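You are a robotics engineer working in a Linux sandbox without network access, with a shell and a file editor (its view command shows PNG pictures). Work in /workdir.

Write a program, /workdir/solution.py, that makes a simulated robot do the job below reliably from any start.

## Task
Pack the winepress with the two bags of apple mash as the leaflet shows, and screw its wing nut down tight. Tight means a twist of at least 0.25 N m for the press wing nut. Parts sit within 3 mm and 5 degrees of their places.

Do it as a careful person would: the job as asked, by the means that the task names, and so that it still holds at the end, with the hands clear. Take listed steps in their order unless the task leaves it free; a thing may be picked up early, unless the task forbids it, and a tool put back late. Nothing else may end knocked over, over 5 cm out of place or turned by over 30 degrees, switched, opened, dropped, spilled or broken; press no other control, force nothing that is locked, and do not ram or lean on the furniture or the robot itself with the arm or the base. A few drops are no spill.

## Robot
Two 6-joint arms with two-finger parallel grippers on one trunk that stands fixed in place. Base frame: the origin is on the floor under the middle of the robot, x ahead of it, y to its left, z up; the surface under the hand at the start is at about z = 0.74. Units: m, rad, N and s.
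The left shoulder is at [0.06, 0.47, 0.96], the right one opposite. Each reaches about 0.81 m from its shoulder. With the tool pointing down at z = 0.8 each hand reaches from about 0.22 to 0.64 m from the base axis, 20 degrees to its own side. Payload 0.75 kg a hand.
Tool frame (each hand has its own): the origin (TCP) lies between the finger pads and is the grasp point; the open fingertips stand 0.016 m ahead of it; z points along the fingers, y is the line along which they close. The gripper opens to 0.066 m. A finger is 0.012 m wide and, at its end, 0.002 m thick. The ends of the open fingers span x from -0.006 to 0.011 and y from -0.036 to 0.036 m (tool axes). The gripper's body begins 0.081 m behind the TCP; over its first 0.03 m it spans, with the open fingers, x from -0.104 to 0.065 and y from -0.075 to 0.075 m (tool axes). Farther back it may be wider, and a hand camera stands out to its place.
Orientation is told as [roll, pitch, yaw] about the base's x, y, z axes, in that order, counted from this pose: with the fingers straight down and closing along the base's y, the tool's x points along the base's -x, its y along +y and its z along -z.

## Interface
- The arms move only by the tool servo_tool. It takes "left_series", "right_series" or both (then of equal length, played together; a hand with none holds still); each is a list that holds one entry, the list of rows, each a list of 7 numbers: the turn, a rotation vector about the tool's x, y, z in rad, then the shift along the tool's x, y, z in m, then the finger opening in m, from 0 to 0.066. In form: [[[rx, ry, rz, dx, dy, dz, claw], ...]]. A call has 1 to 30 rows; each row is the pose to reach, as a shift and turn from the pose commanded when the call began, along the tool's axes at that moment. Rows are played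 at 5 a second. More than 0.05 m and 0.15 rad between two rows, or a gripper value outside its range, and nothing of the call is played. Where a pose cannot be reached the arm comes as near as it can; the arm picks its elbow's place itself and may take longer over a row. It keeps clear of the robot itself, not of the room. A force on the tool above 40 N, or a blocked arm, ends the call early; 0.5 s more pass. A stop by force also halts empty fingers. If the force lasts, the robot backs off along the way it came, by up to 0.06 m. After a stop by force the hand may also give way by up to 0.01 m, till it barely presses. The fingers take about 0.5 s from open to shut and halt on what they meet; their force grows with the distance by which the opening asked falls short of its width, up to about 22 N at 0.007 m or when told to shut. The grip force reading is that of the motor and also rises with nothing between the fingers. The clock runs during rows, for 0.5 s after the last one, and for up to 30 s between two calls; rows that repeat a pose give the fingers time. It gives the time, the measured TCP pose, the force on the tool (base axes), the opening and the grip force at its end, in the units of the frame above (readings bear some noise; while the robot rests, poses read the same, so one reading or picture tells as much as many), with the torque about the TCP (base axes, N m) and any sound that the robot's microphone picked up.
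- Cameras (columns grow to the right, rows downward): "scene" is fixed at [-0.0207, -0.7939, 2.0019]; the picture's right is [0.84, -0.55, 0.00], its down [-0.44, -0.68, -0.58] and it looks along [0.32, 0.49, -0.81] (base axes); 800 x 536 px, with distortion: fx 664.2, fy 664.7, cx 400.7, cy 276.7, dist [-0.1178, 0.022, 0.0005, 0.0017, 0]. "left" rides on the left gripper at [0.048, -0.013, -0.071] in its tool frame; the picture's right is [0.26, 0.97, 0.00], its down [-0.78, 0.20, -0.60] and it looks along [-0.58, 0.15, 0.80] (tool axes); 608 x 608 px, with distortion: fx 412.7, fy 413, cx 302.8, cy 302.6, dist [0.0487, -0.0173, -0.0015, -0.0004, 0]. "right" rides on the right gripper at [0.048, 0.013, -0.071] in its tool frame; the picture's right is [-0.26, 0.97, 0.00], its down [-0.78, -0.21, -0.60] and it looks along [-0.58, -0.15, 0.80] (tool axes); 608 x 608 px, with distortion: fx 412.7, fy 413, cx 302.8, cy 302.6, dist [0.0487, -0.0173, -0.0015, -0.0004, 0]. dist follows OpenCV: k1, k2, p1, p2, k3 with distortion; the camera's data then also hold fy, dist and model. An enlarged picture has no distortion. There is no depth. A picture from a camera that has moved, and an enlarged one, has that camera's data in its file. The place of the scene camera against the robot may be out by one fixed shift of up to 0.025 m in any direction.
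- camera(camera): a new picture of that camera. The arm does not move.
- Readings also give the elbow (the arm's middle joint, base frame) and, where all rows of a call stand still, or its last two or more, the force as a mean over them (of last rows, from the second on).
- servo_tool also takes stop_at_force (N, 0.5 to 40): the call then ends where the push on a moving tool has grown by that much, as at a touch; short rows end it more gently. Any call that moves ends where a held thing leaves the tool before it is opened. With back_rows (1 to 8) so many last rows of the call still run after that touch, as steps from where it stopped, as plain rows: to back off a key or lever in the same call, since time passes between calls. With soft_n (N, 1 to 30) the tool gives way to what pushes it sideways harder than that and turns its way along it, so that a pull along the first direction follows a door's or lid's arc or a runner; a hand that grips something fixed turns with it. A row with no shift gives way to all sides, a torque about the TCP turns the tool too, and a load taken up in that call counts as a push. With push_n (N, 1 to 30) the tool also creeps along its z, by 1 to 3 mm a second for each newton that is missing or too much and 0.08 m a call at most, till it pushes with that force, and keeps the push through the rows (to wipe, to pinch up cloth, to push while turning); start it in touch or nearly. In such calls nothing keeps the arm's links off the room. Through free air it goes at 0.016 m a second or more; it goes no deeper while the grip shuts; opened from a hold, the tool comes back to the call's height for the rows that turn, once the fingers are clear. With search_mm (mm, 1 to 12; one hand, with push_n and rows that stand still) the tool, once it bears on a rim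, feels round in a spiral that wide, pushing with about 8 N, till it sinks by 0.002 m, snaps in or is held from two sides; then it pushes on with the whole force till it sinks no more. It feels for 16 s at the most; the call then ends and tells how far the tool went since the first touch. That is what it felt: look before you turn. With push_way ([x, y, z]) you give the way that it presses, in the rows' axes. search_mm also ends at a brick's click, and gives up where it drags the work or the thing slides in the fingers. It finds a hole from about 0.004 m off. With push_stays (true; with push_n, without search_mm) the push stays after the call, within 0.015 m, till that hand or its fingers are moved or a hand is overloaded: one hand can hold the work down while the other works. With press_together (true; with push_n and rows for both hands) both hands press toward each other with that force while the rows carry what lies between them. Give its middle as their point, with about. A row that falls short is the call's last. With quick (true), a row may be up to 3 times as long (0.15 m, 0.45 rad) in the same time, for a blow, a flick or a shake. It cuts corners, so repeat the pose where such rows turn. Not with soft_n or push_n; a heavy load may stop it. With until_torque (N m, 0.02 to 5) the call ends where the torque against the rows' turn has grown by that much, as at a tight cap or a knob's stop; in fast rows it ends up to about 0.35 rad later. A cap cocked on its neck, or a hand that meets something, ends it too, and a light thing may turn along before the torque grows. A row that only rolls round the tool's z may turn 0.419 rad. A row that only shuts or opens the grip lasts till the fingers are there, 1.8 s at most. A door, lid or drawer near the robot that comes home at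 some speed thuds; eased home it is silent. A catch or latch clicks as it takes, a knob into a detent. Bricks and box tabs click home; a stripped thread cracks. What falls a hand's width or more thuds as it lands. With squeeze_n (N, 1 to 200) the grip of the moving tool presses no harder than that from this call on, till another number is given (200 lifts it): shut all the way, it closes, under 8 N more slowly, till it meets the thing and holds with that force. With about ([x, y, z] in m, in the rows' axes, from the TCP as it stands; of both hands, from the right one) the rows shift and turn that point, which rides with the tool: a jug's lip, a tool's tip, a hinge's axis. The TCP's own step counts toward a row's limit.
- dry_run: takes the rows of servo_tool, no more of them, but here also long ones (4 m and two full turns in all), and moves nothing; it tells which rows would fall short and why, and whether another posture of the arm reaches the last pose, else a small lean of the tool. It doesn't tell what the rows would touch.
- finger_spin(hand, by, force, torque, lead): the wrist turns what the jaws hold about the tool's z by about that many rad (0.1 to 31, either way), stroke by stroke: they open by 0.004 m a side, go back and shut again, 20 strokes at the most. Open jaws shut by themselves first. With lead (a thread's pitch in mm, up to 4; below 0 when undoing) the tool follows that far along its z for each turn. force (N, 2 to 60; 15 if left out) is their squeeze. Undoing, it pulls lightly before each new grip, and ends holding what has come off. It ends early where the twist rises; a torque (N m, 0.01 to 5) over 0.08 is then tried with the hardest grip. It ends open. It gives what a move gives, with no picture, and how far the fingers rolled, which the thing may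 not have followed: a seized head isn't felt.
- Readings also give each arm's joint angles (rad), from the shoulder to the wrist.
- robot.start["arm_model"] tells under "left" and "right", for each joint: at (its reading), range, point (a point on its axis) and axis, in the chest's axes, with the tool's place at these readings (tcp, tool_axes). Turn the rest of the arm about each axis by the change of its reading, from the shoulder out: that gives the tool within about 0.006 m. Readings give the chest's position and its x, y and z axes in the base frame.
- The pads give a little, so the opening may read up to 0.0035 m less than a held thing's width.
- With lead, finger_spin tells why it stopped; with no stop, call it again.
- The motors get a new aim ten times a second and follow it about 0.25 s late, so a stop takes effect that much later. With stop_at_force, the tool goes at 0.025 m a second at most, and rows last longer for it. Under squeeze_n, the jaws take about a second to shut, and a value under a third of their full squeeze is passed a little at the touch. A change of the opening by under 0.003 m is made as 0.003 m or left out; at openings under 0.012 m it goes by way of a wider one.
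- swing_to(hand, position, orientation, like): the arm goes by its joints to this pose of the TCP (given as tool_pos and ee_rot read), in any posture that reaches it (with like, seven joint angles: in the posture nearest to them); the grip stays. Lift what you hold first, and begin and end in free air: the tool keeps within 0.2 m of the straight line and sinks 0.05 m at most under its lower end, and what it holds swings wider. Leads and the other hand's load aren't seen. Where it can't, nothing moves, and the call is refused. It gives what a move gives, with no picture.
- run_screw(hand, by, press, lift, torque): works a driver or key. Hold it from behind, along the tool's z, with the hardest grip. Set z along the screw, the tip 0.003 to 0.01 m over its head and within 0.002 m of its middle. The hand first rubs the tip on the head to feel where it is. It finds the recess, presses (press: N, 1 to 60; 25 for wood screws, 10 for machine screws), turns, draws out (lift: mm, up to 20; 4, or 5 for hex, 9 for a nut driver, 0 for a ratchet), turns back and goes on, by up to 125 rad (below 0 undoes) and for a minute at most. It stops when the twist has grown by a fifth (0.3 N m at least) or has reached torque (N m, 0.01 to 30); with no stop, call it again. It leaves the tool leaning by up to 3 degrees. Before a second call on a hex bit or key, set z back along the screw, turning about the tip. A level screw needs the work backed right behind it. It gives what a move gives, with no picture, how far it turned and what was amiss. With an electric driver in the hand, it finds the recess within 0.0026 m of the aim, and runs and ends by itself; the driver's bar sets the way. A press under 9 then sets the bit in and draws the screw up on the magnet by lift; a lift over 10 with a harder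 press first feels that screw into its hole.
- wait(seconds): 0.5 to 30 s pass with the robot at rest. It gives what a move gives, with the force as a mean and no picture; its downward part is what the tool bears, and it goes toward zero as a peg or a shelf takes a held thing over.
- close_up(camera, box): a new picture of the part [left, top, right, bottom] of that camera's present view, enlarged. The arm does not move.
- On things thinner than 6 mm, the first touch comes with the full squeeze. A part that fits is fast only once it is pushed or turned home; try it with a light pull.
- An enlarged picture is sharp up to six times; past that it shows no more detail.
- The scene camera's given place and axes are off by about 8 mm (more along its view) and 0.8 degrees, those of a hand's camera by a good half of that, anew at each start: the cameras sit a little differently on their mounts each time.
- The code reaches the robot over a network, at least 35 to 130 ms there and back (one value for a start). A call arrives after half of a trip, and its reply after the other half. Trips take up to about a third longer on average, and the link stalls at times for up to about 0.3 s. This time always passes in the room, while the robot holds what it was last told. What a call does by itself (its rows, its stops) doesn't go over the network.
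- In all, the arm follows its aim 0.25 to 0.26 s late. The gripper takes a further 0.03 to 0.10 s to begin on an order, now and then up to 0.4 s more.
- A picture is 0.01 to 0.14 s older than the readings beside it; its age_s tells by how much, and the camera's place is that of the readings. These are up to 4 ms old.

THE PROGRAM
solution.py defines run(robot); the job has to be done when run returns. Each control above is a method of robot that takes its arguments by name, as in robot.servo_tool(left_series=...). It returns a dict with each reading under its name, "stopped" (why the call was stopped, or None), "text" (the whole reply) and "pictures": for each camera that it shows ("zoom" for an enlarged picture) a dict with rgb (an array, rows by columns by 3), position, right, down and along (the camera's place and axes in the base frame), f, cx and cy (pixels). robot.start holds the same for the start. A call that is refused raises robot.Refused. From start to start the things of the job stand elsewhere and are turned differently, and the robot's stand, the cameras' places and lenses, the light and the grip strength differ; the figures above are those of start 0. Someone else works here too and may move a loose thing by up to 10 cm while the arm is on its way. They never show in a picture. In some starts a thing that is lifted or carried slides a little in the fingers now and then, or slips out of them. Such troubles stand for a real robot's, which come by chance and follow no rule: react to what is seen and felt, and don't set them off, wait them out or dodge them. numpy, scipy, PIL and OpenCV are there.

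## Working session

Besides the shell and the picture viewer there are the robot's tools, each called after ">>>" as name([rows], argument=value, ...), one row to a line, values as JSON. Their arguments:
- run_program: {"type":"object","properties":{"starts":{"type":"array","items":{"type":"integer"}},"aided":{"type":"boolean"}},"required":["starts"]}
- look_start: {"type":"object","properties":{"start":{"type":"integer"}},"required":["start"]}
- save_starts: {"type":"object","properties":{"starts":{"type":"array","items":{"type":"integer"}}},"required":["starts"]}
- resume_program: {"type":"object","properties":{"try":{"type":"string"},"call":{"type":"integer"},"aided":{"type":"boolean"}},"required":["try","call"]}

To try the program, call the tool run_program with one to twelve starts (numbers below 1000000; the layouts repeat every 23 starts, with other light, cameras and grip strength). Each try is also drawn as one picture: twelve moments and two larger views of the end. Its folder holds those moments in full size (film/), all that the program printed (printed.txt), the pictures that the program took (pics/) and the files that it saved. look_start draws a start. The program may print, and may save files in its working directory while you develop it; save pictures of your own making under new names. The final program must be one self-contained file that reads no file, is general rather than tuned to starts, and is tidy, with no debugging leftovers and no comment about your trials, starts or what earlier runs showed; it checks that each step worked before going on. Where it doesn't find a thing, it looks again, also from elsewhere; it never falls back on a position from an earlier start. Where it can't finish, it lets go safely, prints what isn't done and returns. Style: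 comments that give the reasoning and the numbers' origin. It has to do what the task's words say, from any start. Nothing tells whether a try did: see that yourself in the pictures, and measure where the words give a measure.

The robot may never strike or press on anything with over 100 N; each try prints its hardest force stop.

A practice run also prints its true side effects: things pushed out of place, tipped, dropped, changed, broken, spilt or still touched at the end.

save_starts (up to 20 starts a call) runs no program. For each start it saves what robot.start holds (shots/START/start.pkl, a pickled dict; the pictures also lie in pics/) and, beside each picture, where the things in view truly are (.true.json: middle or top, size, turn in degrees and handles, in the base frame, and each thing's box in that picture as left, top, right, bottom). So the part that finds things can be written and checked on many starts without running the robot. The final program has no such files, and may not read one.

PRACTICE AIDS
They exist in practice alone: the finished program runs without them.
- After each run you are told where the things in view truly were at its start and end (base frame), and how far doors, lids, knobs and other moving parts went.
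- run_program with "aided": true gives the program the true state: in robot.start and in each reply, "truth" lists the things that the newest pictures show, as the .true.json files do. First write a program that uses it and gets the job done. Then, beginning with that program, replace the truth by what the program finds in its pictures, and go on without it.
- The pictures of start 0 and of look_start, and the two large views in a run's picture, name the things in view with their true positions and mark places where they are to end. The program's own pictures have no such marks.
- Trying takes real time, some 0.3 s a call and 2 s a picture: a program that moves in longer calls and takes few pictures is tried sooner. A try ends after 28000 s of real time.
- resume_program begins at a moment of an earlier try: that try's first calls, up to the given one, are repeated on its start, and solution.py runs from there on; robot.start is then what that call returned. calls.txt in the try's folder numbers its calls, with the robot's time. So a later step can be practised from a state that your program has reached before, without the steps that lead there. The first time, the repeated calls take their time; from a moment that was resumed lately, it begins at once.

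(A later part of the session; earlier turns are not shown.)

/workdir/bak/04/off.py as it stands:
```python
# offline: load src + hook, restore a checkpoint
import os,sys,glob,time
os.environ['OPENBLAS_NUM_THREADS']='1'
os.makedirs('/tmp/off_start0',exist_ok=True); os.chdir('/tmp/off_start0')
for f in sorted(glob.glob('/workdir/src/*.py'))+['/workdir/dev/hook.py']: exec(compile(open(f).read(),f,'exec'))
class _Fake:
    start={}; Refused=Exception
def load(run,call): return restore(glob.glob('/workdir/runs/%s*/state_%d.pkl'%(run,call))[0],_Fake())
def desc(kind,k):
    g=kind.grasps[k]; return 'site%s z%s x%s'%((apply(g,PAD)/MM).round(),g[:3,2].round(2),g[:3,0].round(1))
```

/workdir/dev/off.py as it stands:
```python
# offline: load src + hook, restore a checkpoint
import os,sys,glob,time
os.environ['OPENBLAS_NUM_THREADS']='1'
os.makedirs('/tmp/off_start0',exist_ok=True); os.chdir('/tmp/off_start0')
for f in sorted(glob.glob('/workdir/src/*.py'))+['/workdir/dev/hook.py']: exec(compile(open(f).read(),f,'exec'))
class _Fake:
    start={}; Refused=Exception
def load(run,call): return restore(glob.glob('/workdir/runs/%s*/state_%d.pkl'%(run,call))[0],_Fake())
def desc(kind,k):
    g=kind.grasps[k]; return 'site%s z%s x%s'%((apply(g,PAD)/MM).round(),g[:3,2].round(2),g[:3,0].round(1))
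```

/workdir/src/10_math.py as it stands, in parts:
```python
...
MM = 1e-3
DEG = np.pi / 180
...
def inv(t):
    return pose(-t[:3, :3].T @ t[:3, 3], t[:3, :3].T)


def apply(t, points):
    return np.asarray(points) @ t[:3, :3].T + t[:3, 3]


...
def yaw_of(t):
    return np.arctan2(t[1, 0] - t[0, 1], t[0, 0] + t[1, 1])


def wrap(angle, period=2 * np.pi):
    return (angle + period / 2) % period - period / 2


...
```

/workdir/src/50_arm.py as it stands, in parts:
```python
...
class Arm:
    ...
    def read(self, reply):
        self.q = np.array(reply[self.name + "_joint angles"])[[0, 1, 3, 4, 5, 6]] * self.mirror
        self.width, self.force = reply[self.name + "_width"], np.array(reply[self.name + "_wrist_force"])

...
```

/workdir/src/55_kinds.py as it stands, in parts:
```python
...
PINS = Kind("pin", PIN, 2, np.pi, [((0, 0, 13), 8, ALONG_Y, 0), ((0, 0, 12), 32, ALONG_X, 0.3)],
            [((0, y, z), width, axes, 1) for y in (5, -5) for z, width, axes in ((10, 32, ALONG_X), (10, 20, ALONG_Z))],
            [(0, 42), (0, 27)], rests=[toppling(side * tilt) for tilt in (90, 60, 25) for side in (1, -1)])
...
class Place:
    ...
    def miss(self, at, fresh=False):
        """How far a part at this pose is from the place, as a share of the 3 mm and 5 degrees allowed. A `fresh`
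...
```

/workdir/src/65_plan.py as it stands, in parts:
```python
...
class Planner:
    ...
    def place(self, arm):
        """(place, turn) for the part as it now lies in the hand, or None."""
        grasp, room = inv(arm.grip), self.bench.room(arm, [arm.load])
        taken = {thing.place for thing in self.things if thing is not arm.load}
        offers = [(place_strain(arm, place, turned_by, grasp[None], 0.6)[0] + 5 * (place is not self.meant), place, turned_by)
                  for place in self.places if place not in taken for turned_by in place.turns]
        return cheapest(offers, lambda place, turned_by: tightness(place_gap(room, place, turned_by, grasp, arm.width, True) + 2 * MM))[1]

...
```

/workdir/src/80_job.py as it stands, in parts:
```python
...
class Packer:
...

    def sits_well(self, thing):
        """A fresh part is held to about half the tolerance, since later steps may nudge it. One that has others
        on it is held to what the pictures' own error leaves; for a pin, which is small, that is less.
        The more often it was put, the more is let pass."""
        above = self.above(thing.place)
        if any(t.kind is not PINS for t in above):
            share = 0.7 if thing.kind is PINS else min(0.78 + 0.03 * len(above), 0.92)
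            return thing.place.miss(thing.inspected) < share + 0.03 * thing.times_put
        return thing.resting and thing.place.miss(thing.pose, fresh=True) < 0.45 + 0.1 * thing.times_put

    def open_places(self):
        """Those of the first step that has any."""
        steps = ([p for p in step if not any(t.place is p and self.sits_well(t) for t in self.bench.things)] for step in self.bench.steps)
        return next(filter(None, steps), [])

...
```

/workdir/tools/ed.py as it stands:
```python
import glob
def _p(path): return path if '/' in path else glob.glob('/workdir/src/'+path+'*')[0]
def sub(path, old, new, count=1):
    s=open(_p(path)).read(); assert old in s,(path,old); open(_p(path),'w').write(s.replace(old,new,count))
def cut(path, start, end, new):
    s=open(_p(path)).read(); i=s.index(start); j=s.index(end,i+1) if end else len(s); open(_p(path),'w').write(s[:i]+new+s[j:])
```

```bash
cd /workdir && awk '/^\[1111 /,/^\[1251 /' runs/044_start257/log.txt | cut -c1-200 | head -70; cat src/75_crank.py
```

```text
[1111 1637] PICK wing nut right [ 0.46 -0.35  0.76] site [ 0.  0. 22.] lean 10 
[1115 1660]   locate f552 wing nut 204 0.96 err ?
[1118 1663]   locate f553 wing nut 417 0.96 err ?
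[1124 1669]   locate f554 wing nut 643 0.95 err ?
[1127 1672]   load f555 True 0.96 slid <-0.5 -0.1 0.0 | -0.3 -0.9 0.1> err ? f531 664 0.77 fix [-0.5  0.2 -0.1] 0.14 w 30.2 F [ 0.  -0.1 -5.6]
[1133 1698]   watch True [-146.  106.   42.]
[1135 1698]   load f557 True 0.89 slid <-0.5 -0.0 -0.1 | -0.3 -0.7 0.1> err ? f556 325 0.91 fix [-0.5 -0.  -0.3] 0.07 w 30.2 F [-3.6 -1.9 -5.3]
[1142 1704]   load f559 True 0.90 slid <-0.5 -0.0 -0.1 | -0.3 -0.7 0.1> err ? f558 328 0.92 fix [-0.6  0.1 -0.6] 0.13 w 30.2 F [ 0.   1.  -3.5]
[1142 1704]  guided <0.6 0.4 -2.2 | 0.0 -0.2 0.1> true ?
[1149 1710]   load f561 True 0.90 slid <-0.6 -0.0 -0.2 | -0.2 -0.8 0.1> err ? f560 342 0.92 fix [-0.8  0.4 -0.8] 0.12 w 30.2 F [-2.2  0.1 -3.6]
[1156 1715]   load f563 True 0.90 slid <-0.5 -0.0 -0.1 | -0.2 -0.8 0.1> err ? f562 337 0.92 fix [-0.5  0.3 -0.6] 0.13 w 30.2 F [-2.  -0.8 -4.2]
[1156 1715]  guided <0.3 -0.4 0.8 | 0.1 -0.1 0.3> true ?
[1160 1718]   load f565 True 0.91 slid <-0.6 -0.0 -0.1 | -0.2 -0.7 0.1> err ? f564 339 0.91 fix [-0.4  0.3 -0.2] 0.07 w 30.2 F [-1.2 -0.8  3.1]
[1165 1724]   load f567 True 0.89 slid <-0.6 -0.0 -0.2 | -0.3 -1.0 0.1> err ? f566 358 0.92 fix [-0.7  0.1 -1. ] 0.05 w 30.2 F [ 4.1  3.2 -3.3]
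[1165 1724]  pressed <-0.3 0.7 1.5 | 0.1 -0.1 -0.1> true ?
[1178 1745] PUT f571 wing nut True 797 0.85 <-0.1 0.1 -0.1 | 0.0 0.1 -0.2> TRUE ? real 1553
[1178 1745] checkpoint 1178
[1184 1755] NUT f583 right lean 12 330 0.88 z 216.8 yaw -1 []
[1188 1762]   crank 6 F 0.0: angle 216 went 7.8 twist 0.14 [3.6 3.4 0.8]
[1189 1763]   crank 6 F 0.0: angle 210 went 6.2 twist 0.16 [3.2 4.3 1.2]
[1190 1765]   crank 6 F 0.0: angle 205 went 5.3 twist 0.10 [3.6 3.5 1.8]
[1191 1766]   crank 6 F 0.0: angle 199 went 5.7 twist 0.10 [2.9 3.7 2.2]
[1192 1767]   crank 6 F 0.0: angle 194 went 4.5 twist 0.06 [3.2 3.1 0.9]
[1193 1768]   crank 6 F 0.0: angle 190 went 4.8 twist 0.07 [3.9 4.2 0.9]
[1194 1770]   crank 6 F 0.0: angle 185 went 4.5 twist 0.04 [2.5 2.9 0. ]
[1195 1771]   crank 6 F 0.0: angle 180 went 5.0 twist 0.05 [3.5 4.5 1.7]
[1196 1772]   crank 6 F 0.0: angle 176 went 4.2 twist 0.01 [ 2.   2.1 -0.6]
[1197 1773]   crank 6 F 0.0: angle 172 went 4.2 twist 0.06 [-1.2  0.9 -0.1]
[1198 1774]   crank 6 F 0.0: angle 170 went 2.0 twist 0.04 [1.8 3.4 1.6]
[1199 1775]   crank 6 F 1.5: angle 161 went 8.2 twist 0.09 [-1.2  2.2  3.3]
[1200 1778]   crank 40 F 0.0: angle 126 went 35.2 twist 0.22 [-5.1 -1.6  0.2]
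[1201 1780]   crank 40 F 0.0: angle 87 went 39.5 twist 0.15 [-3.1 -2.  -0.5]
[1202 1782]   crank 40 F 0.0: angle 55 went 31.7 twist 0.19 [-4.5 -3.4  0.5]
[1208 1794]   crank 40 F 0.0: angle 203 went 37.0 twist 0.11 [4.2 4.1 2.2]
[1209 1796]   crank 40 F 0.0: angle 172 went 31.0 twist 0.05 [2.9 4.8 2. ]
[1210 1798]   crank 40 F 0.0: angle 140 went 32.0 twist 0.18 [-4.5 -1.   0.7]
[1211 1800]   crank 40 F 0.0: angle 101 went 38.5 twist 0.18 [-4.2 -1.3  0. ]
[1212 1802]   crank 40 F 0.0: angle 62 went 38.8 twist 0.23 [-5.1 -3.7 -1.4]
[1218 1814]   crank 40 F 0.0: angle 209 went 38.5 twist 0.19 [3.9 5.2 0.7]
[1219 1816]   crank 40 F 0.0: angle 176 went 33.2 twist 0.06 [2.5 4.2 2.2]
[1225 1824] NUT f595 right lean 12 324 0.87 z 217.4 yaw 45 []
[1225 1824] PICK wing nut right [ 0.46 -0.17  0.97] site [ 0.  0. 22.] lean 10 
[1227 1826]   locate f597 wing nut 218 0.92 err ?
[1233 1833]   locate f599 wing nut 423 0.94 err ?
[1236 1836]   locate f601 wing nut 650 0.93 err ?
[1239 1840]   load f602 True 0.94 slid <-0.0 0.0 -0.1 | 0.4 1.2 -0.1> err ? f600 175 0.94 fix [-0.2 -0.3 -0.2] 0.09 w 30.2 F [-0.9 -0.2 -5.1]
[1242 1844]   load f603 True 0.92 slid <-0.0 0.1 -0.1 | 0.5 1.2 -0.1> err ?  w 30.2 F [-2.5 -2.5 -4.6]
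[1246 1859]   load f609 True 0.91 slid <-0.4 0.1 -13.3 | -0.3 -0.5 -0.1> err ?  w 30.2 F [-2.7 -0.5 -3.4]
[1251 1866]   locate f610 wing nut 196 0.96 err ?


# ---------------------------------------------------------------- screwing the nut down

WING = 24.9 * MM                    # height of the wings' axis above the nut's underside
LEVER = 42 * MM                     # where the finger pushes a wing: just inside its knob
PITCH = 1.8 * MM                    # of the spindle's thread
SEAT = TABLE + 206 * MM             # top of the upper blocks
STROKE_END = 60 * DEG               # a stroke runs from 60 degrees before the near side to 120 after it
TIGHT = 0.40                        # N m: well over the 0.25 asked, and short of dragging the blocks round


class Crank:
    """Turns the nut by pushing a wing round with the shut fingertips, half a turn at a stroke and
    always on the side towards the arm. The press is too far off for a hand to stand upright over
    it, but this way the hand may lean. `way` is 1 to screw down and -1 to undo; angles count from
    the far side of the spindle and fall as the finger goes on."""

    def __init__(self, bench, nut, way):
        self.bench, self.nut, self.way, self.height = bench, nut, way, nut.pose[2, 3]
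        self.axis, offers = bench.press.pose[:3, 3] * (1, 1, 0), []
        for arm in bench.arms:
            self.heading = np.arctan2(*(self.axis - arm.base[:3, 3])[1::-1])
            for lean in np.arange(0, 53, 4):
                for roll in np.arange(0, 360, 45):
                    self.rot = about(2, self.heading) @ about(1, -lean * DEG) @ DOWN @ about(2, roll * DEG)
                    tools = self.tools(STROKE_END + np.arange(-1, 16) * 15 * DEG)
                    tools = np.vstack([tools, backed(tools[::-1], 50 * MM)])
                    cost = strain(arm, tools[:, None])[0] + (lean / 30) ** 2 + abs(arm.joints(tools)[0, 5]) / 10
                    if cost < np.inf and carry(tools, arm.palm.corners)[..., 2].min() > self.height + 20 * MM:
                        offers.append((cost, arm, self.rot, self.heading))
        if not offers:
            raise Trouble("no hand reaches round the wing nut")
        _, self.arm, self.rot, self.heading = min(offers, key=lambda offer: offer[0])
        self.idle = []              # (angle, twist read) while the nut runs freely: the arm's own friction

    def wing(self, angles):
        """The direction of a wing at these angles, and the way back along its path."""
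        axes = about(2, self.heading + self.way * np.asarray(angles))
        return axes[..., 0], self.way * axes[..., 1]

    def tools(self, angles):
        """The tool's poses that touch a wing at these angles from behind, 12 mm from the tip.
        There the wing's axis and the fingers' are 12 mm apart."""
        out = self.wing(angles)[0]
        touch = self.axis + LEVER * out + (self.height + WING) * UP - self.way * 12 * MM * unit(np.cross(self.rot[:, 2], out))
        return pose(touch - self.rot @ (PAD[0], 0, 2 * MM), self.rot)

    def see_nut(self, angles):
        """Find the nut's height and turn, from above both ends of the stroke."""
        bench, arm, nut, views = self.bench, self.arm, self.nut, []
        for angle in angles:
            bench.travel(arm, arm.joints(backed(self.tools(STROKE_END + angle), 70 * MM)))
            views += bench.views_of_press(arm, nut)
        results = []
        for yaw in np.arange(9) * 20 * DEG:
            nut.expect(flat(*self.axis[:2], self.height, yaw), spread_of(0.5, 3, 0.5, 10))
            results.append((np.prod(support(fit(views, [nut], (10, 4, 1.5)), nut)), nut.pose))
        nut.expect(max(results, key=lambda result: result[0])[1])
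        self.height = nut.pose[2, 3]
        if support(fit(views, [nut], (1.5,)), nut)[1] < 0.55:
            bench.lose(nut)
            raise Trouble("the wing nut is not seen on the spindle")

    def begin(self):
        self.bench.park(self.arm.twin)
        self.arm.opening = 0
        self.see_nut((0, np.pi))
        self.engage()

    def finish(self):
        self.disengage()
        self.see_nut((np.pi, 0))

    def engage(self):
        """Come down well behind the wing that is next."""
        arm, wing = self.arm, self.way * (yaw_of(self.nut.pose) - self.heading)
        self.angle = STROKE_END + (wing - STROKE_END - 10 * DEG) % np.pi + 45 * DEG
        arm.slide_to(backed(self.tools(self.angle), 50 * MM), 0.5)
        arm.slide_to(self.tools(self.angle), 0.25, free=False)
        self.advance(30 * DEG)

    def disengage(self):
        self.arm.slide_to(self.tools(self.angle + 25 * DEG), 0.15, free=False)
        self.arm.slide_to(backed(self.arm.tool(self.arm.goal), 50 * MM), 0.4)

    def advance(self, by, force=0.0, **options):
        """Move the finger on from where it is, with `force` on top. Returns how far it went."""
        arm, before = self.arm, self.angle
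        path = arm.joints(self.tools(np.linspace(before, before - by, int(by / (8 * DEG)) + 2)[1:]))
        arm.follow(path - force * jacobian(path[-1]).T @ self.wing(before - by)[1] / STIFFNESS, 0.2, free=False, **options)
        angles = before + np.arange(-by / DEG - 20, 20, 0.25) * DEG
        self.angle = angles[norm((self.tools(angles) - arm.tool())[:, :3, 3]).argmin()]
        return before - self.angle

    def push(self, by, force=0.0, **options):
        """Push the wing on, beginning a new stroke if need be. Returns how far it went, and the twist read."""
        if self.angle < STROKE_END + 5 * DEG:
            self.disengage()
            self.engage()
        went = self.advance(min(by, self.angle - STROKE_END + 5 * DEG), force, **options)
        self.height = max(self.height - self.way * PITCH * went / (2 * np.pi), SEAT)
        self.nut.expect(flat(*self.axis[:2], self.height, self.heading + self.way * self.angle))
        return went, LEVER * self.arm.force @ self.wing(self.angle)[1]

    def edge_on(self):
        """Go on in steps so short that the arm can't strip the thread, pushing harder by degrees
        where the nut holds back. Yields how far each went, and the twist less the arm's friction."""
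        force = 0.0
        for _ in range(240):
            went, twist = self.push(6 * DEG, force)
            nearby = [idle for angle, idle in self.idle if abs(angle - self.angle) < 25 * DEG]
            yield went, twist - np.clip(np.median(nearby or [0.2]), 0.1, 0.3)
            force = force + 1.5 if went < 3.5 * DEG else max(force - 1.5 * (went > 6 * DEG), 0)
            if force > 30:
                raise Trouble("the finger is stuck at the wing nut")
        raise Trouble("the wing nut does not come tight")

    def screw_down(self):
        self.begin()
        # Till the last turn the steps are long, with a stop in case the pile is higher than it should be.
        while self.height > SEAT + 1.2 * PITCH:
            _, twist = self.push(40 * DEG, stop_at_force=15)
            self.idle.append((self.angle, twist))
        twist = next(twist for went, twist in self.edge_on() if twist > TIGHT and went < 6 * DEG)
        self.finish()
        if self.height > SEAT + 3 * MM:
            raise Trouble("the wing nut is held up above the blocks")
        return twist

    def undo(self, height):
        self.begin()
        loose = max(self.height, SEAT) + PITCH / 6
        next(step for step in self.edge_on() if self.height > loose)
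        while self.height < height:
            self.push(40 * DEG, stop_at_force=15)
        self.finish()
```

```bash
cd /workdir && awk '/^\[1040 /,/^\[1111 /' runs/044_start257/log.txt | grep -E "PUT|CHECK|pressed|centred" | cut -c1-150; echo; grep -E "PUT|CHECKED|TOOK" runs/044_start257/log.txt | awk -F'[][ ]' '$2>1170' | cut -c1-130 | head -70
```

```text
[1178 1745] PUT f571 wing nut True 797 0.85 <-0.1 0.1 -0.1 | 0.0 0.1 -0.2> TRUE ? real 1553
[1251 1866] TOOK OFF wing nut
[1303 1937] PUT f626 wing nut True 820 0.91 <0.1 -0.4 -0.1 | -0.0 -0.0 0.0> TRUE ? real 1693
[1377 2059] TOOK OFF wing nut
[1436 2154] PUT f678 wing nut True 878 0.92 <0.1 -0.1 -0.1 | -0.0 -0.0 0.8> TRUE ? real 1848
[1512 2287] TOOK OFF wing nut
[1574 2363] PUT f730 wing nut True 895 0.92 <0.1 -0.3 -0.1 | 0.0 -0.0 0.2> TRUE ? real 1994
[1655 2499] TOOK OFF wing nut
[1698 2555] PUT f785 wing nut True 821 0.92 <0.2 -0.3 -0.1 | -0.0 -0.0 0.1> TRUE ? real 2124
[1772 2677] TOOK OFF wing nut
[1834 2757] PUT f837 wing nut True 828 0.91 <0.1 -0.4 -0.1 | 0.0 -0.0 0.1> TRUE ? real 2258
[1900 2878] TOOK OFF wing nut
[1952 2943] PUT f892 wing nut True 777 0.90 <0.1 -0.3 -0.1 | -0.0 0.0 0.1> TRUE ? real 2386
[2041 3091] PUT f929 board True 238 0.85 <-0.5 0.6 0.0 | -0.0 -0.0 -0.2> TRUE ? real 2470
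[2041 3091] PUT f931 block True 349 0.92 <-0.6 -0.5 0.0 | 0.0 -0.0 -0.1> TRUE ? real 2471
[2041 3091] PUT f933 block True 129 0.95 <0.5 0.1 0.0 | -0.0 -0.0 -0.0> TRUE ? real 2472
[2041 3091] PUT f935 block True 226 0.97 <1.2 0.1 -0.0 | -0.0 0.0 0.1> TRUE ? real 2473
[2041 3091] PUT f937 basket half True 335 0.81 <-0.3 -0.2 -0.0 | 0.0 -0.0 -0.6> TRUE ? real 2474
[2041 3091] PUT f939 pin True 101 0.76 <-1.4 -0.6 0.0 | 0.0 -0.0 2.6> TRUE ? real 2475
[2041 3091] PUT f941 pin True 94 0.74 <0.1 -0.8 0.0 | -0.0 -0.0 1.5> TRUE ? real 2475
[2041 3091] PUT f943 basket half True 1173 0.83 <0.9 0.7 0.0 | -0.0 -0.0 -0.8> TRUE ? real 2476
[2041 3091] CHECKED
[2107 3196] PUT f988 wing nut True 781 0.90 <-0.1 -0.0 -0.2 | 0.0 -0.0 0.0> TRUE ? real 2551
[2181 3323] TOOK OFF wing nut
[2254 3414] PUT f1044 wing nut True 732 0.85 <-0.0 0.2 -0.2 | -0.0 -0.0 -0.1> TRUE ? real 2702
[2324 3525] TOOK OFF wing nut
[2363 3585] PUT f1087 board True 170 0.78 <-0.4 0.6 0.0 | 0.0 -0.0 -0.3> TRUE ? real 2806
[2363 3585] PUT f1089 block True 305 0.94 <-0.4 -0.5 0.0 | 0.0 0.0 0.0> TRUE ? real 2807
[2363 3585] PUT f1091 block True 130 0.86 <0.4 0.0 0.0 | 0.0 -0.0 0.1> TRUE ? real 2808
[2363 3585] PUT f1093 block True 276 0.96 <0.8 -0.1 -0.1 | -0.0 -0.0 0.2> TRUE ? real 2809
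[2363 3585] PUT f1095 basket half True 488 0.80 <-0.3 -0.4 -0.0 | 0.0 -0.0 -0.6> TRUE ? real 2810
[2363 3585] PUT f1097 pin True 136 0.81 <-1.5 -0.5 -0.0 | 0.0 -0.0 2.3> TRUE ? real 2811
[2363 3585] PUT f1099 pin True 82 0.80 <0.0 -0.8 -0.0 | -0.0 -0.0 2.0> TRUE ? real 2812
[2363 3585] PUT f1101 basket half True 791 0.79 <0.8 0.7 0.0 | 0.0 -0.0 -0.8> TRUE ? real 2813
[2363 3585] CHECKED
[2414 3673] PUT f1144 wing nut True 722 0.94 <-0.2 0.3 -0.1 | 0.0 0.0 0.5> TRUE ? real 2877
```

```bash
cd /workdir && ls runs | sed 's/_.*//' | uniq -c | tail -12; ls runs/044_start256 | grep -vE "^(f|e)[0-9]+\.jpg|state_|exam_"; cat runs/044_start256/printed.txt | tail -3; tail -22 runs/044_start256/log.txt | cut -c1-140
```

```text
      6 033
      6 034
      4 035
     12 036
     12 037
      1 038
      1 039
     12 040
      4 041
      2 042
     12 043
     12 044
calls.txt
film
film.png
log.txt
moves.pkl
pics
printed.txt
solution.py
views.pkl
Trying again: the bag is not where it was.
The wing nut is tight, at about 0.51 N m.
[1300 1954]   crank 6 F 7.5: angle 174 went 4.2 twist 0.26 [ 3.2 -5.3  5.7]
[1301 1955]   crank 6 F 7.5: angle 171 went 2.3 twist 0.29 [ 4.  -5.7 11. ]
[1302 1956]   crank 6 F 9.0: angle 168 went 3.3 twist 0.30 [ 3.5 -6.3 11.3]
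[1303 1958]   crank 6 F 10.5: angle 168 went 0.3 twist 0.38 [ 3.8 -8.3  7.7]
[1304 1959]   crank 6 F 12.0: angle 166 went 1.5 twist 0.43 [ 3.7 -9.7  7. ]
[1305 1960]   crank 6 F 13.5: angle 166 went 0.3 twist 0.61 [ -1.9 -17.1   1.5]
[1311 1968] NUT f573 right lean 24 452 0.85 z 206.0 yaw 23 []
[1311 1968] checkpoint 1311
[1320 1988] EXAMINE [ 0.5  -0.11  0.87] 3
[1320 1988] PUT f577 board True 225 0.87 <-0.2 0.2 0.0 | -0.0 -0.0 -0.6> TRUE ? real 1746
[1320 1988] PUT f579 board True 118 0.75 <-0.7 0.9 0.0 | -0.0 -0.0 -0.3> TRUE ? real 1747
[1320 1988] PUT f581 basket half True 958 0.83 <0.3 -0.8 0.1 | -0.0 -0.1 0.2> TRUE ? real 1749
[1320 1988] PUT f583 block True 205 0.93 <-0.7 -0.4 -0.0 | 0.0 0.0 -1.5> TRUE ? real 1750
[1320 1988] PUT f585 block True 163 0.93 <0.4 -0.8 -0.0 | 0.0 0.0 -0.9> TRUE ? real 1751
[1320 1988] PUT f587 block True 128 0.95 <3.0 -1.0 -0.0 | 0.0 0.0 -3.5> TRUE ? real 1752
[1320 1988] PUT f589 basket half True 508 0.84 <-0.3 0.5 0.0 | -0.0 -0.0 -0.4> TRUE ? real 1753
[1320 1988] PUT f591 pin True 53 0.55 <-0.2 0.6 -0.0 | -0.0 0.0 -0.6> TRUE ? real 1755
[1320 1988] PUT f593 pin True 152 0.86 <-0.4 0.5 0.0 | 0.0 -0.0 1.0> TRUE ? real 1756
[1320 1988] CHECKED
[1320 1988] checkpoint 1320
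[1321 1988] checkpoint 1321
[1325 2005] done real 1763 cpu 212
```

```bash
cd /workdir && cat > /tmp/drag.py <<'E'
import glob,re,numpy as np,pickle
exec(open('/workdir/dev/off.py').read())
rows=[]
for d in sorted(glob.glob('/workdir/runs/0[34][03467]_*')):
    run=d.split('/')[-1]
    if run[:3] not in('036','037','040','043','044'): continue
    L=open(d+'/log.txt').read().split('\n')
    cps=[int(l.split()[-1]) for l in L if ' checkpoint ' in l]
    nutput=[int(l.split()[0][1:]) for l in L if 'PUT' in l and 'wing nut' in l]
    if not nutput: continue
    try:
        before=max(c for c in cps if c<=nutput[-1]); A=load(run,before); B=load(run,cps[-1])
    except Exception as e: print(run,e); continue
    if not B.twist: continue
    out=[]
    for P in (A,B):
        r=[]
        for p in P.bench.steps[5]:
            t=[t for t in P.bench.things if t.place is p]
            if not t: r+=[np.nan]*3; continue
            t=t[0]; m=apply(inv(p.frame),apply(t.inspected,t.shape.middle))/MM; yaw=wrap(yaw_of(inv(p.frame)@t.inspected)-np.pi/2,np.pi)/DEG
            r+=[m[0],m[1],yaw]
        out.append(r)
    print(run,np.round(out[0],1),np.round(out[1],1),'%.2f'%B.twist); rows.append(out)
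R=np.array(rows).reshape(-1,2,2,3)
dr=(R[:,1]-R[:,0]).reshape(-1,3)
print('drag pct',np.nanpercentile(dr,[0,2,10,50,90,100],axis=0)); print('end',np.nanpercentile(R[:,1].reshape(-1,3),[0,2,10,50,90,98,100],axis=0))
E
python3 /tmp/drag.py 2>&1 | tail -75
```

```text
036_start207 [0.2 1.5 1.  0.1 1.5 1.2] [-0.1  1.   0.5  0.4  1.2  0.5] 0.47
036_start208 [ 0.5  0.9  1.4 -0.7  1.7  1.4] [ 0.5  0.9  1.4 -0.7  1.5  0.9] 0.41
036_start210 [0.5 1.3 1.3 0.2 2.2 1.5] [ 0.3 -0.1 -0.4  0.4  1.6  0.5] 0.42
036_start211 [ 0.3  1.9  1.4 -0.7  1.4  0.8] [ 0.1  1.5  1.2 -0.6  1.2  0.6] 0.43
036_start212 [ 1.3  1.   1.2 -0.4  1.3  1.5] [ 0.8 -0.3 -1.1 -0.4  0.7  0.5] 0.45
036_start213 [ 0.6  2.   1.3 -0.1  1.   1.4] [ 0.4  1.5  0.5  0.1 -1.1 -0.8] 0.42
036_start214 [-0.7  1.7  1.8 -0.1  1.8  1.3] [-0.7  1.7  1.8 -0.2  1.5  0.9] 0.41
036_start215 [-0.3  1.9  1.4 -0.1  2.1  1.3] [-0.4  0.5 -0.3  0.2  1.8  0.7] 0.44
036_start216 [-0.3  1.7  1.1  0.2  1.7  1.1] [-0.5  0.5 -0.6  0.2  1.2  0.3] 0.42
036_start217 [-0.3  1.4  1.3 -0.3  1.1  1.2] [-0.6 -0.  -0.7  0.3  0.4  0.1] 0.42
036_start218 [-0.5  2.2  1.4  0.3  0.8  1.6] [-0.6  2.   1.2  0.4  0.6  1.4] 0.45
037_start11504 [-0.6  1.2  1.4  0.6  1.8  1.2] [-0.6  1.2  1.4  0.7  0.3 -0.4] 0.42
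037_start219 [0.1 0.9 1.8 0.4 1.3 2.1] [0.1 0.9 1.8 0.6 0.7 1.3] 0.41
037_start220 [0.1 1.6 1.2 0.  0.9 2.1] [0.1 1.6 1.2 0.2 0.3 1.3] 0.48
037_start221 [ 0.1  2.1  1.6 -0.6  0.5  1.5] [ 0.2  1.5  0.6 -0.8 -0.2  0.7] 0.40
037_start222 [-0.8  1.3  1.5  1.   1.3  1.5] [-0.8  1.3  1.5  1.   1.   1. ] 0.49
037_start223 [-0.2  1.3  1.8  0.2  1.5  1.8] [-0.2  1.3  1.8  0.3  0.5  0.7] 0.48
037_start225 [-0.7  1.6  1.5 -0.4  1.5  1.9] [-0.7  1.6  1.5 -0.5  1.1  1.6] 0.47
037_start226 [-0.6  1.1  1.5 -0.7  1.5  1.6] [-0.6  1.1  1.5 -0.7  0.9  0.9] 0.40
037_start230 [-0.4  1.7  1.4  0.7  1.6  1.6] [-0.4  1.7  1.4  0.5  0.  -0.3] 0.43
040_start209 [ 0.1  1.5  1.2 -0.6  1.6  1.3] [ 0.1  1.5  1.2 -0.2  0.8  0.5] 0.46
040_start231 [-0.8  1.8  1.5  0.5  1.3  1.5] [-0.8  1.8  1.5  0.5  1.   0.9] 0.42
040_start232 [-0.1  2.3  1.7 -0.5  1.4  1.7] [-0.2  1.7  0.4 -0.4 -0.3 -0.2] 0.46
040_start233 [ 0.4  1.7  1.6 -0.2  2.   1.7] [0.4 1.7 1.6 0.2 0.7 0.2] 0.44
040_start234 [-0.6  0.9  1.1  1.2  1.8  1.4] [-0.6  0.9  1.1  1.   0.8  0.6] 0.46
040_start235 [-0.3  1.7  1.7  0.4  2.   1.4] [-0.3  1.7  1.7  0.8  1.3  0.9] 0.42
040_start236 [-0.   1.1  1.6  1.4  1.6  2.7] [-0.2  0.2  0.4  1.3  0.   0.5] 0.42
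040_start237 [-0.4  2.3  1.2 -0.3  1.1  1.5] [-0.5  2.1  1.1 -0.2  0.7  1. ] 0.47
040_start238 [-0.6  1.5  1.6  0.2  1.1  2.1] [-0.6  0.3 -0.1 -0.1 -2.2 -1.8] 0.42
040_start239 [-0.   1.2  1.9 -0.9  1.3  1.8] [-0.   1.2  1.9 -0.8 -0.1 -0.5] 0.43
040_start240 [-0.1  1.   1.4 -0.4  1.5  1.4] [-0.1  1.   1.4 -0.2  1.   1. ] 0.45
040_start4607 [-0.3  1.7  1.3 -0.5  1.8  1.7] [-0.1  0.7  0.3 -0.4  1.3  1.1] 0.46
043_start241 [-0.   1.4  1.4 -0.2  1.7  1.3] [-0.   1.4  1.4 -0.3  1.8  0.7] 0.49
043_start243 [0.4 1.7 1.5 0.4 1.9 1.9] [ 0.5  0.9  0.1  0.4  0.5 -0.2] 0.49
043_start244 [-0.6  1.6  1.6 -0.7  0.1  1.7] [-0.6  1.6  1.6 -0.8 -0.7  1. ] 0.41
043_start245 [-0.2  2.1  1.2  0.1  1.2  1.8] [-0.2  2.1  1.2  0.  -0.3  0.2] 0.40
043_start246 [-0.6  1.7  1.7 -0.5  1.5  1.4] [-0.6  1.7  1.7 -0.3  0.8  0.6] 0.47
043_start247 [-1.   1.7  1.6  0.8  0.9  1.7] [-0.9  1.2  0.9  0.8  0.5  1.1] 0.41
043_start248 [-0.7  1.3  1.6 -0.1  0.8  1.4] [-0.6  1.2  1.2 -0.   0.4  1. ] 0.43
043_start249 [-0.2  1.1  1.3 -0.5  1.2  1.4] [-0.2  1.1  1.3 -0.4  0.8  0.4] 0.45
043_start253 [-0.6  1.6  1.2  0.4  0.7  1.9] [-0.6  1.1  1.   0.4  0.6  1.4] 0.40
043_start255 [-1.1  1.   1.5 -0.1  2.   1.7] [-1.3  0.5  1.1  0.1  1.8  1.2] 0.47
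044_start256 [-0.6  1.2  1.6  0.4  2.1  1.4] [-1.  -1.6 -2.   0.4  0.8  0. ] 0.51
044_start258 [0.1 1.6 1.  0.1 2.2 1.3] [ 0.1  1.6  1.   0.4  1.  -0.6] 0.45
044_start259 [-0.2  1.4  1.5 -0.   1.4  1. ] [-0.2  1.4  1.5 -0.  -0.1 -0.5] 0.41
044_start260 [ 0.1  1.9  1.5 -0.1  1.7  1.2] [-0.   1.6  1.1  0.2  1.3  0.8] 0.49
044_start261 [-0.4  1.8  1.5  0.5  1.1  1.3] [-0.3  1.3  0.5  0.3 -0.2 -0.2] 0.47
044_start262 [-0.7  1.9  1.  -0.3  1.2  1.4] [-0.6  1.5  0.1 -0.3 -0.1 -0.4] 0.43
044_start263 [-0.6  1.1  1.1 -0.1  1.4  1.2] [-0.6  0.7  0.7 -0.1  0.9  0.8] 0.52
044_start264 [-0.1  1.   1.1  0.1  1.7  1.2] [-0.1  1.   1.1  0.1  1.4  0.7] 0.53
044_start265 [ 0.4  1.5  1.4 -0.6  1.2  1.4] [ 0.5  0.7  0.2 -0.6  0.6  0.5] 0.49
044_start266 [-0.5  1.2  0.8 -0.4  1.9  1.9] [-0.5  0.5 -0.2 -0.3  1.6  1.6] 0.47
044_start267 [0.1 1.  2.  0.4 1.  1.5] [0.1 1.  2.  0.4 0.2 0.7] 0.41
drag pct [[-0.44 -3.33 -3.96]
 [-0.28 -2.05 -2.29]
 [-0.2  -1.43 -1.82]
 [ 0.   -0.44 -0.6 ]
 [ 0.19  0.    0.  ]
 [ 0.55  0.04  0.  ]]
end [[-1.28 -2.24 -1.98]
 [-0.86 -1.04 -1.06]
 [-0.66 -0.11 -0.37]
 [-0.09  0.99  0.86]
 [ 0.47  1.71  1.54]
 [ 0.94  1.95  1.82]
 [ 1.32  2.14  2.03]]
```

```bash
cd /workdir && python3 - <<'E'
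import sys; sys.path.insert(0,'/workdir/tools')
from ed import *
cut('80','    def sits_well(self, thing):','    def open_places(self):','''    def sits_well(self, thing):
        """A part is held to what the pictures' own error leaves of the tolerance; for a pin, which is small, that
        is less. A fresh one must also be within about half of it from its aim, since later steps may nudge it.
        The more lies on it and the more often it was put, the more is let pass."""
        above = self.above(thing.place)
        share = 0.7 if thing.kind is PINS else min(0.78 + 0.03 * len(above), 0.92)
        if thing.place.miss(thing.inspected) > share + 0.03 * thing.times_put:
            return False
        covered = any(t.kind is not PINS for t in above)
        return covered or thing.resting and thing.place.miss(thing.pose, fresh=True) < 0.45 + 0.1 * thing.times_put

''')
E
grep -E "TROUBLE|SOUND|LOSE|PICK|MADE OUT|TOOK|STRAIGHT|SHOVE|SET DOWN|CHECKED|PUT" runs/044_start266/log.txt | cut -c1-150 | sed 's/ real [0-9]*//; s/TRUE ?//' | awk -F'[][ ]' '$2>590 && $2<1600'
```

```text
[607 914] SET DOWN True
[607 914] TOOK OFF basket half
[608 914] PICK basket half right [ 0.48 -0.09  0.84] site [ 61. -12.  86.] lean 28 
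[624 932] TROUBLE f350 the right arm was stopped: stopped in row 4 (right hand): the held thing left the tool; the commanded pose is now the measured 
[627 935] LOSE basket half [ 0.48 -0.1   0.86]
[641 961] PUT f363 bag True 184 0.99 <-0.4 0.0 -0.0 | -0.0 0.0 -0.1> 
[641 961] LOSE bag [ 0.49 -0.09  0.84]
[641 961] PUT f365 bag True 202 0.52 <-1.4 -0.0 0.0 | 0.0 -0.0 -0.7> 
[641 961] CHECKED
[649 986] MADE OUT f394 basket half [ 0.48 -0.09  0.84] up [ 0. -0.  1.] err ?
[649 986] PUT f396 basket half True 1457 0.82 <-0.5 0.7 -0.2 | 0.0 0.1 -0.0> 
[649 986] MADE OUT f422 bag [ 0.49 -0.09  0.84] up [0.02 0.01 1.  ] err ?
[649 986] PUT f424 bag True 54 0.91 <-0.9 -0.6 -0.0 | 0.0 0.0 -1.0> 
[658 1016] PUT f428 bag True 189 0.95 <-0.1 -0.1 0.0 | -0.0 -0.0 0.1> 
[658 1016] PUT f430 basket half True 1188 0.88 <-0.5 0.9 -0.1 | -0.0 0.0 -0.1> 
[658 1016] PUT f432 bag True 167 0.78 <-1.4 -0.1 -0.0 | 0.0 0.0 -0.5> 
[658 1016] CHECKED
[659 1016] PICK basket half right [ 0.6  -0.25  0.78] site [ 53. -33.  86.] lean 28 
[675 1040] TROUBLE f436 the right arm was stopped: stopped in row 12 (right hand): the held thing left the tool; the commanded pose is now the measure
[678 1043] LOSE basket half [ 0.62 -0.13  0.91]
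[695 1078] PUT f448 bag True 236 0.95 <-0.0 -0.1 0.0 | -0.0 -0.0 0.1> 
[695 1078] PUT f450 basket half True 1260 0.86 <-0.6 0.9 -0.0 | -0.0 0.0 -0.0> 
[695 1078] PUT f452 bag True 161 0.73 <-1.6 -0.2 -0.0 | 0.0 0.0 -0.4> 
[695 1078] CHECKED
[703 1103] MADE OUT f478 basket half [ 0.72 -0.3   0.77] up [-0.98  0.18 -0.  ] err ?
[704 1103] PICK basket half right [ 0.72 -0.3   0.77] site [ 16. -59.  42.] lean 26 
[720 1130] SET DOWN False
[801 1238] PUT f507 basket half True 1305 0.91 <-0.6 0.4 -0.2 | 0.1 0.1 0.3> 
[812 1279] PUT f511 bag True 142 0.92 <-0.5 -0.2 0.0 | -0.0 -0.0 -0.0> 
[812 1279] PUT f513 basket half True 1159 0.81 <-0.6 1.0 0.0 | 0.0 -0.0 -0.1> 
[812 1279] PUT f515 basket half True 953 0.84 <-0.6 0.3 -0.0 | -0.0 -0.0 0.2> 
[812 1279] CHECKED
[813 1279] PICK pin left [0.52 0.07 0.74] site [ 0.  5. 10.] lean 23 
[870 1355] PUT f538 pin True 236 0.89 <0.2 0.5 0.0 | 0.0 -0.0 0.2> 
[871 1355] PICK pin right [ 0.44 -0.25  0.74] site [ 0.  5. 10.] lean 1 
[890 1400] LOSE pin [ 0.44 -0.25  0.75]
[890 1400] SET DOWN True
[903 1425] MADE OUT f582 pin [ 0.44 -0.25  0.74] up [-0.01  1.    0.09] err ?
[903 1425] PICK pin right [ 0.44 -0.25  0.74] site [ 0.  5. 10.] lean 1 
[924 1461] LOSE pin [ 0.44 -0.25  0.74]
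[924 1461] SET DOWN True
[938 1486] MADE OUT f626 pin [ 0.44 -0.25  0.74] up [0.01 1.   0.07] err ?
[938 1486] PICK pin right [ 0.44 -0.25  0.74] site [ 0.  5. 10.] lean 2 
[959 1522] LOSE pin [ 0.44 -0.25  0.74]
[959 1522] SET DOWN True
[972 1546] MADE OUT f670 pin [ 0.44 -0.25  0.74] up [0.01 1.   0.07] err ?
[972 1546] PICK pin right [ 0.44 -0.25  0.74] site [ 0.  5. 10.] lean 2 
[989 1576] LOSE pin [ 0.44 -0.25  0.75]
[989 1576] SET DOWN True
[1003 1601] MADE OUT f714 pin [ 0.44 -0.25  0.74] up [-0.   -1.    0.07] err ?
[1003 1601] PICK pin right [ 0.44 -0.25  0.74] site [ 0. -5. 10.] lean 2 
[1020 1633] LOSE pin [ 0.44 -0.25  0.74]
[1020 1633] SET DOWN True
[1033 1654] MADE OUT f758 pin [ 0.44 -0.25  0.74] up [-0.02 -1.    0.07] err ?
[1033 1654] PICK pin right [ 0.44 -0.25  0.74] site [ 0. -5. 10.] lean 2 
[1058 1709] LOSE pin [ 0.44 -0.25  0.74]
[1058 1709] SET DOWN True
[1072 1740] MADE OUT f802 pin [ 0.44 -0.25  0.74] up [-0.02  1.    0.06] err ?
[1072 1740] PICK pin right [ 0.44 -0.25  0.74] site [ 0.  5. 10.] lean 3 
[1091 1772] LOSE pin [ 0.44 -0.25  0.74]
[1091 1772] SET DOWN True
[1103 1793] MADE OUT f846 pin [ 0.44 -0.25  0.74] up [0.03 1.   0.05] err ?
[1103 1793] PICK pin right [ 0.44 -0.25  0.74] site [ 0.  5. 10.] lean 27 
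[1171 1878] PUT f870 pin True 247 0.91 <0.5 0.1 -0.0 | 0.0 0.0 0.2> 
[1181 1904] PUT f874 bag True 151 0.92 <-0.5 -0.3 -0.0 | 0.0 0.0 0.2> 
[1181 1904] PUT f876 pin True 110 0.87 <-0.2 -0.1 0.0 | 0.0 -0.0 0.8> 
[1181 1904] PUT f878 basket half True 1171 0.82 <-0.3 0.1 0.0 | 0.0 -0.1 0.0> 
[1181 1904] PUT f880 bag True 144 0.83 <-1.1 -0.1 0.0 | 0.0 -0.0 -0.6> 
[1181 1904] PUT f882 basket half True 891 0.83 <-0.6 0.4 -0.0 | 0.0 -0.0 0.2> 
[1181 1904] PUT f884 pin True 123 0.85 <0.6 0.0 -0.0 | -0.0 0.0 0.6> 
[1181 1904] CHECKED
[1182 1904] PICK board left [0.38 0.26 0.75] site [ 28. -22.  24.] lean 44 
[1201 1935] TROUBLE f888 the left arm was stopped: stopped in row 7 (left hand): the held thing left the tool; the commanded pose is now the measured 
[1204 1938] LOSE board [0.42 0.19 0.79]
[1218 1962] MADE OUT f919 board [0.41 0.22 0.75] up [0. 0. 1.] err ?
[1219 1962] PICK board left [0.41 0.22 0.75] site [ 28. -22.  24.] lean 44 
[1325 2072] PUT f953 board True 665 0.95 <0.1 0.7 0.3 | 0.0 -0.1 -0.1> 
[1326 2072] PICK board left [0.57 0.22 0.75] site [28.  0. 25.] lean 10 
[1352 2113] SET DOWN True
[1353 2113] PICK board right [0.44 0.05 0.76] site [ 28. -12.  24.] lean 28 
[1409 2206] PUT f979 board True 576 0.90 <0.1 -0.3 0.1 | 0.0 -0.1 -0.2> 
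[1419 2234] PUT f983 board True 433 0.94 <0.0 -0.5 0.0 | 0.0 -0.0 -0.4> 
[1419 2234] PUT f985 pin True 108 0.83 <-1.4 -0.0 -0.0 | 0.0 -0.0 0.5> 
[1419 2234] PUT f987 basket half True 1137 0.83 <1.5 -0.1 0.0 | 0.0 -0.0 -0.1> 
[1419 2234] PUT f989 basket half True 563 0.80 <-0.7 0.4 -0.0 | 0.0 -0.0 0.1> 
[1419 2234] PUT f991 pin True 126 0.86 <1.0 -0.2 -0.0 | 0.0 0.0 0.8> 
[1419 2234] PUT f993 board True 455 0.96 <0.2 0.8 0.1 | 0.0 -0.0 -0.2> 
[1419 2234] CHECKED
[1420 2234] PICK block right [ 0.43 -0.33  0.75] site [-14.   0.  14.] lean 28 
[1479 2320] PUT f1013 block True 344 0.96 <-0.1 -0.9 0.0 | 0.0 0.0 -1.0> 
[1480 2320] PICK block right [ 0.48 -0.4   0.75] site [-14.   0.  14.] lean 28 
[1529 2392] PUT f1031 block True 290 0.97 <0.4 0.0 -0.0 | 0.0 -0.0 -0.1> 
[1538 2415] PUT f1035 board True 140 0.82 <0.2 -0.2 0.0 | -0.0 -0.0 -0.3> 
[1538 2415] PUT f1037 block True 271 0.99 <0.5 -0.0 0.0 | 0.0 0.0 0.2> 
[1538 2415] PUT f1039 block True 247 0.96 <-0.1 -0.9 -0.0 | 0.0 0.0 -0.7> 
[1538 2415] PUT f1041 pin True 92 0.88 <-1.4 -0.0 -0.0 | 0.0 -0.0 0.5> 
[1538 2415] PUT f1043 basket half True 1245 0.89 <1.7 -0.1 -0.0 | -0.0 0.0 0.1> 
[1538 2415] PUT f1045 basket half True 383 0.85 <-0.7 0.4 -0.0 | -0.0 0.0 0.2> 
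[1538 2415] PUT f1047 pin True 143 0.88 <1.1 -0.1 -0.0 | 0.0 0.0 1.0> 
[1538 2415] PUT f1049 board True 278 0.88 <0.2 0.6 0.1 | 0.0 -0.0 -0.2> 
[1538 2415] CHECKED
[1539 2415] PICK block right [ 0.67 -0.44  0.75] site [14.  0. 14.] lean 20 
[1585 2487] PUT f1065 block True 343 0.88 <0.6 0.3 -0.1 | 0.0 0.0 0.3> 
[1586 2487] PICK block right [ 0.4  -0.5   0.75] site [14.  0. 14.] lean 28 
```

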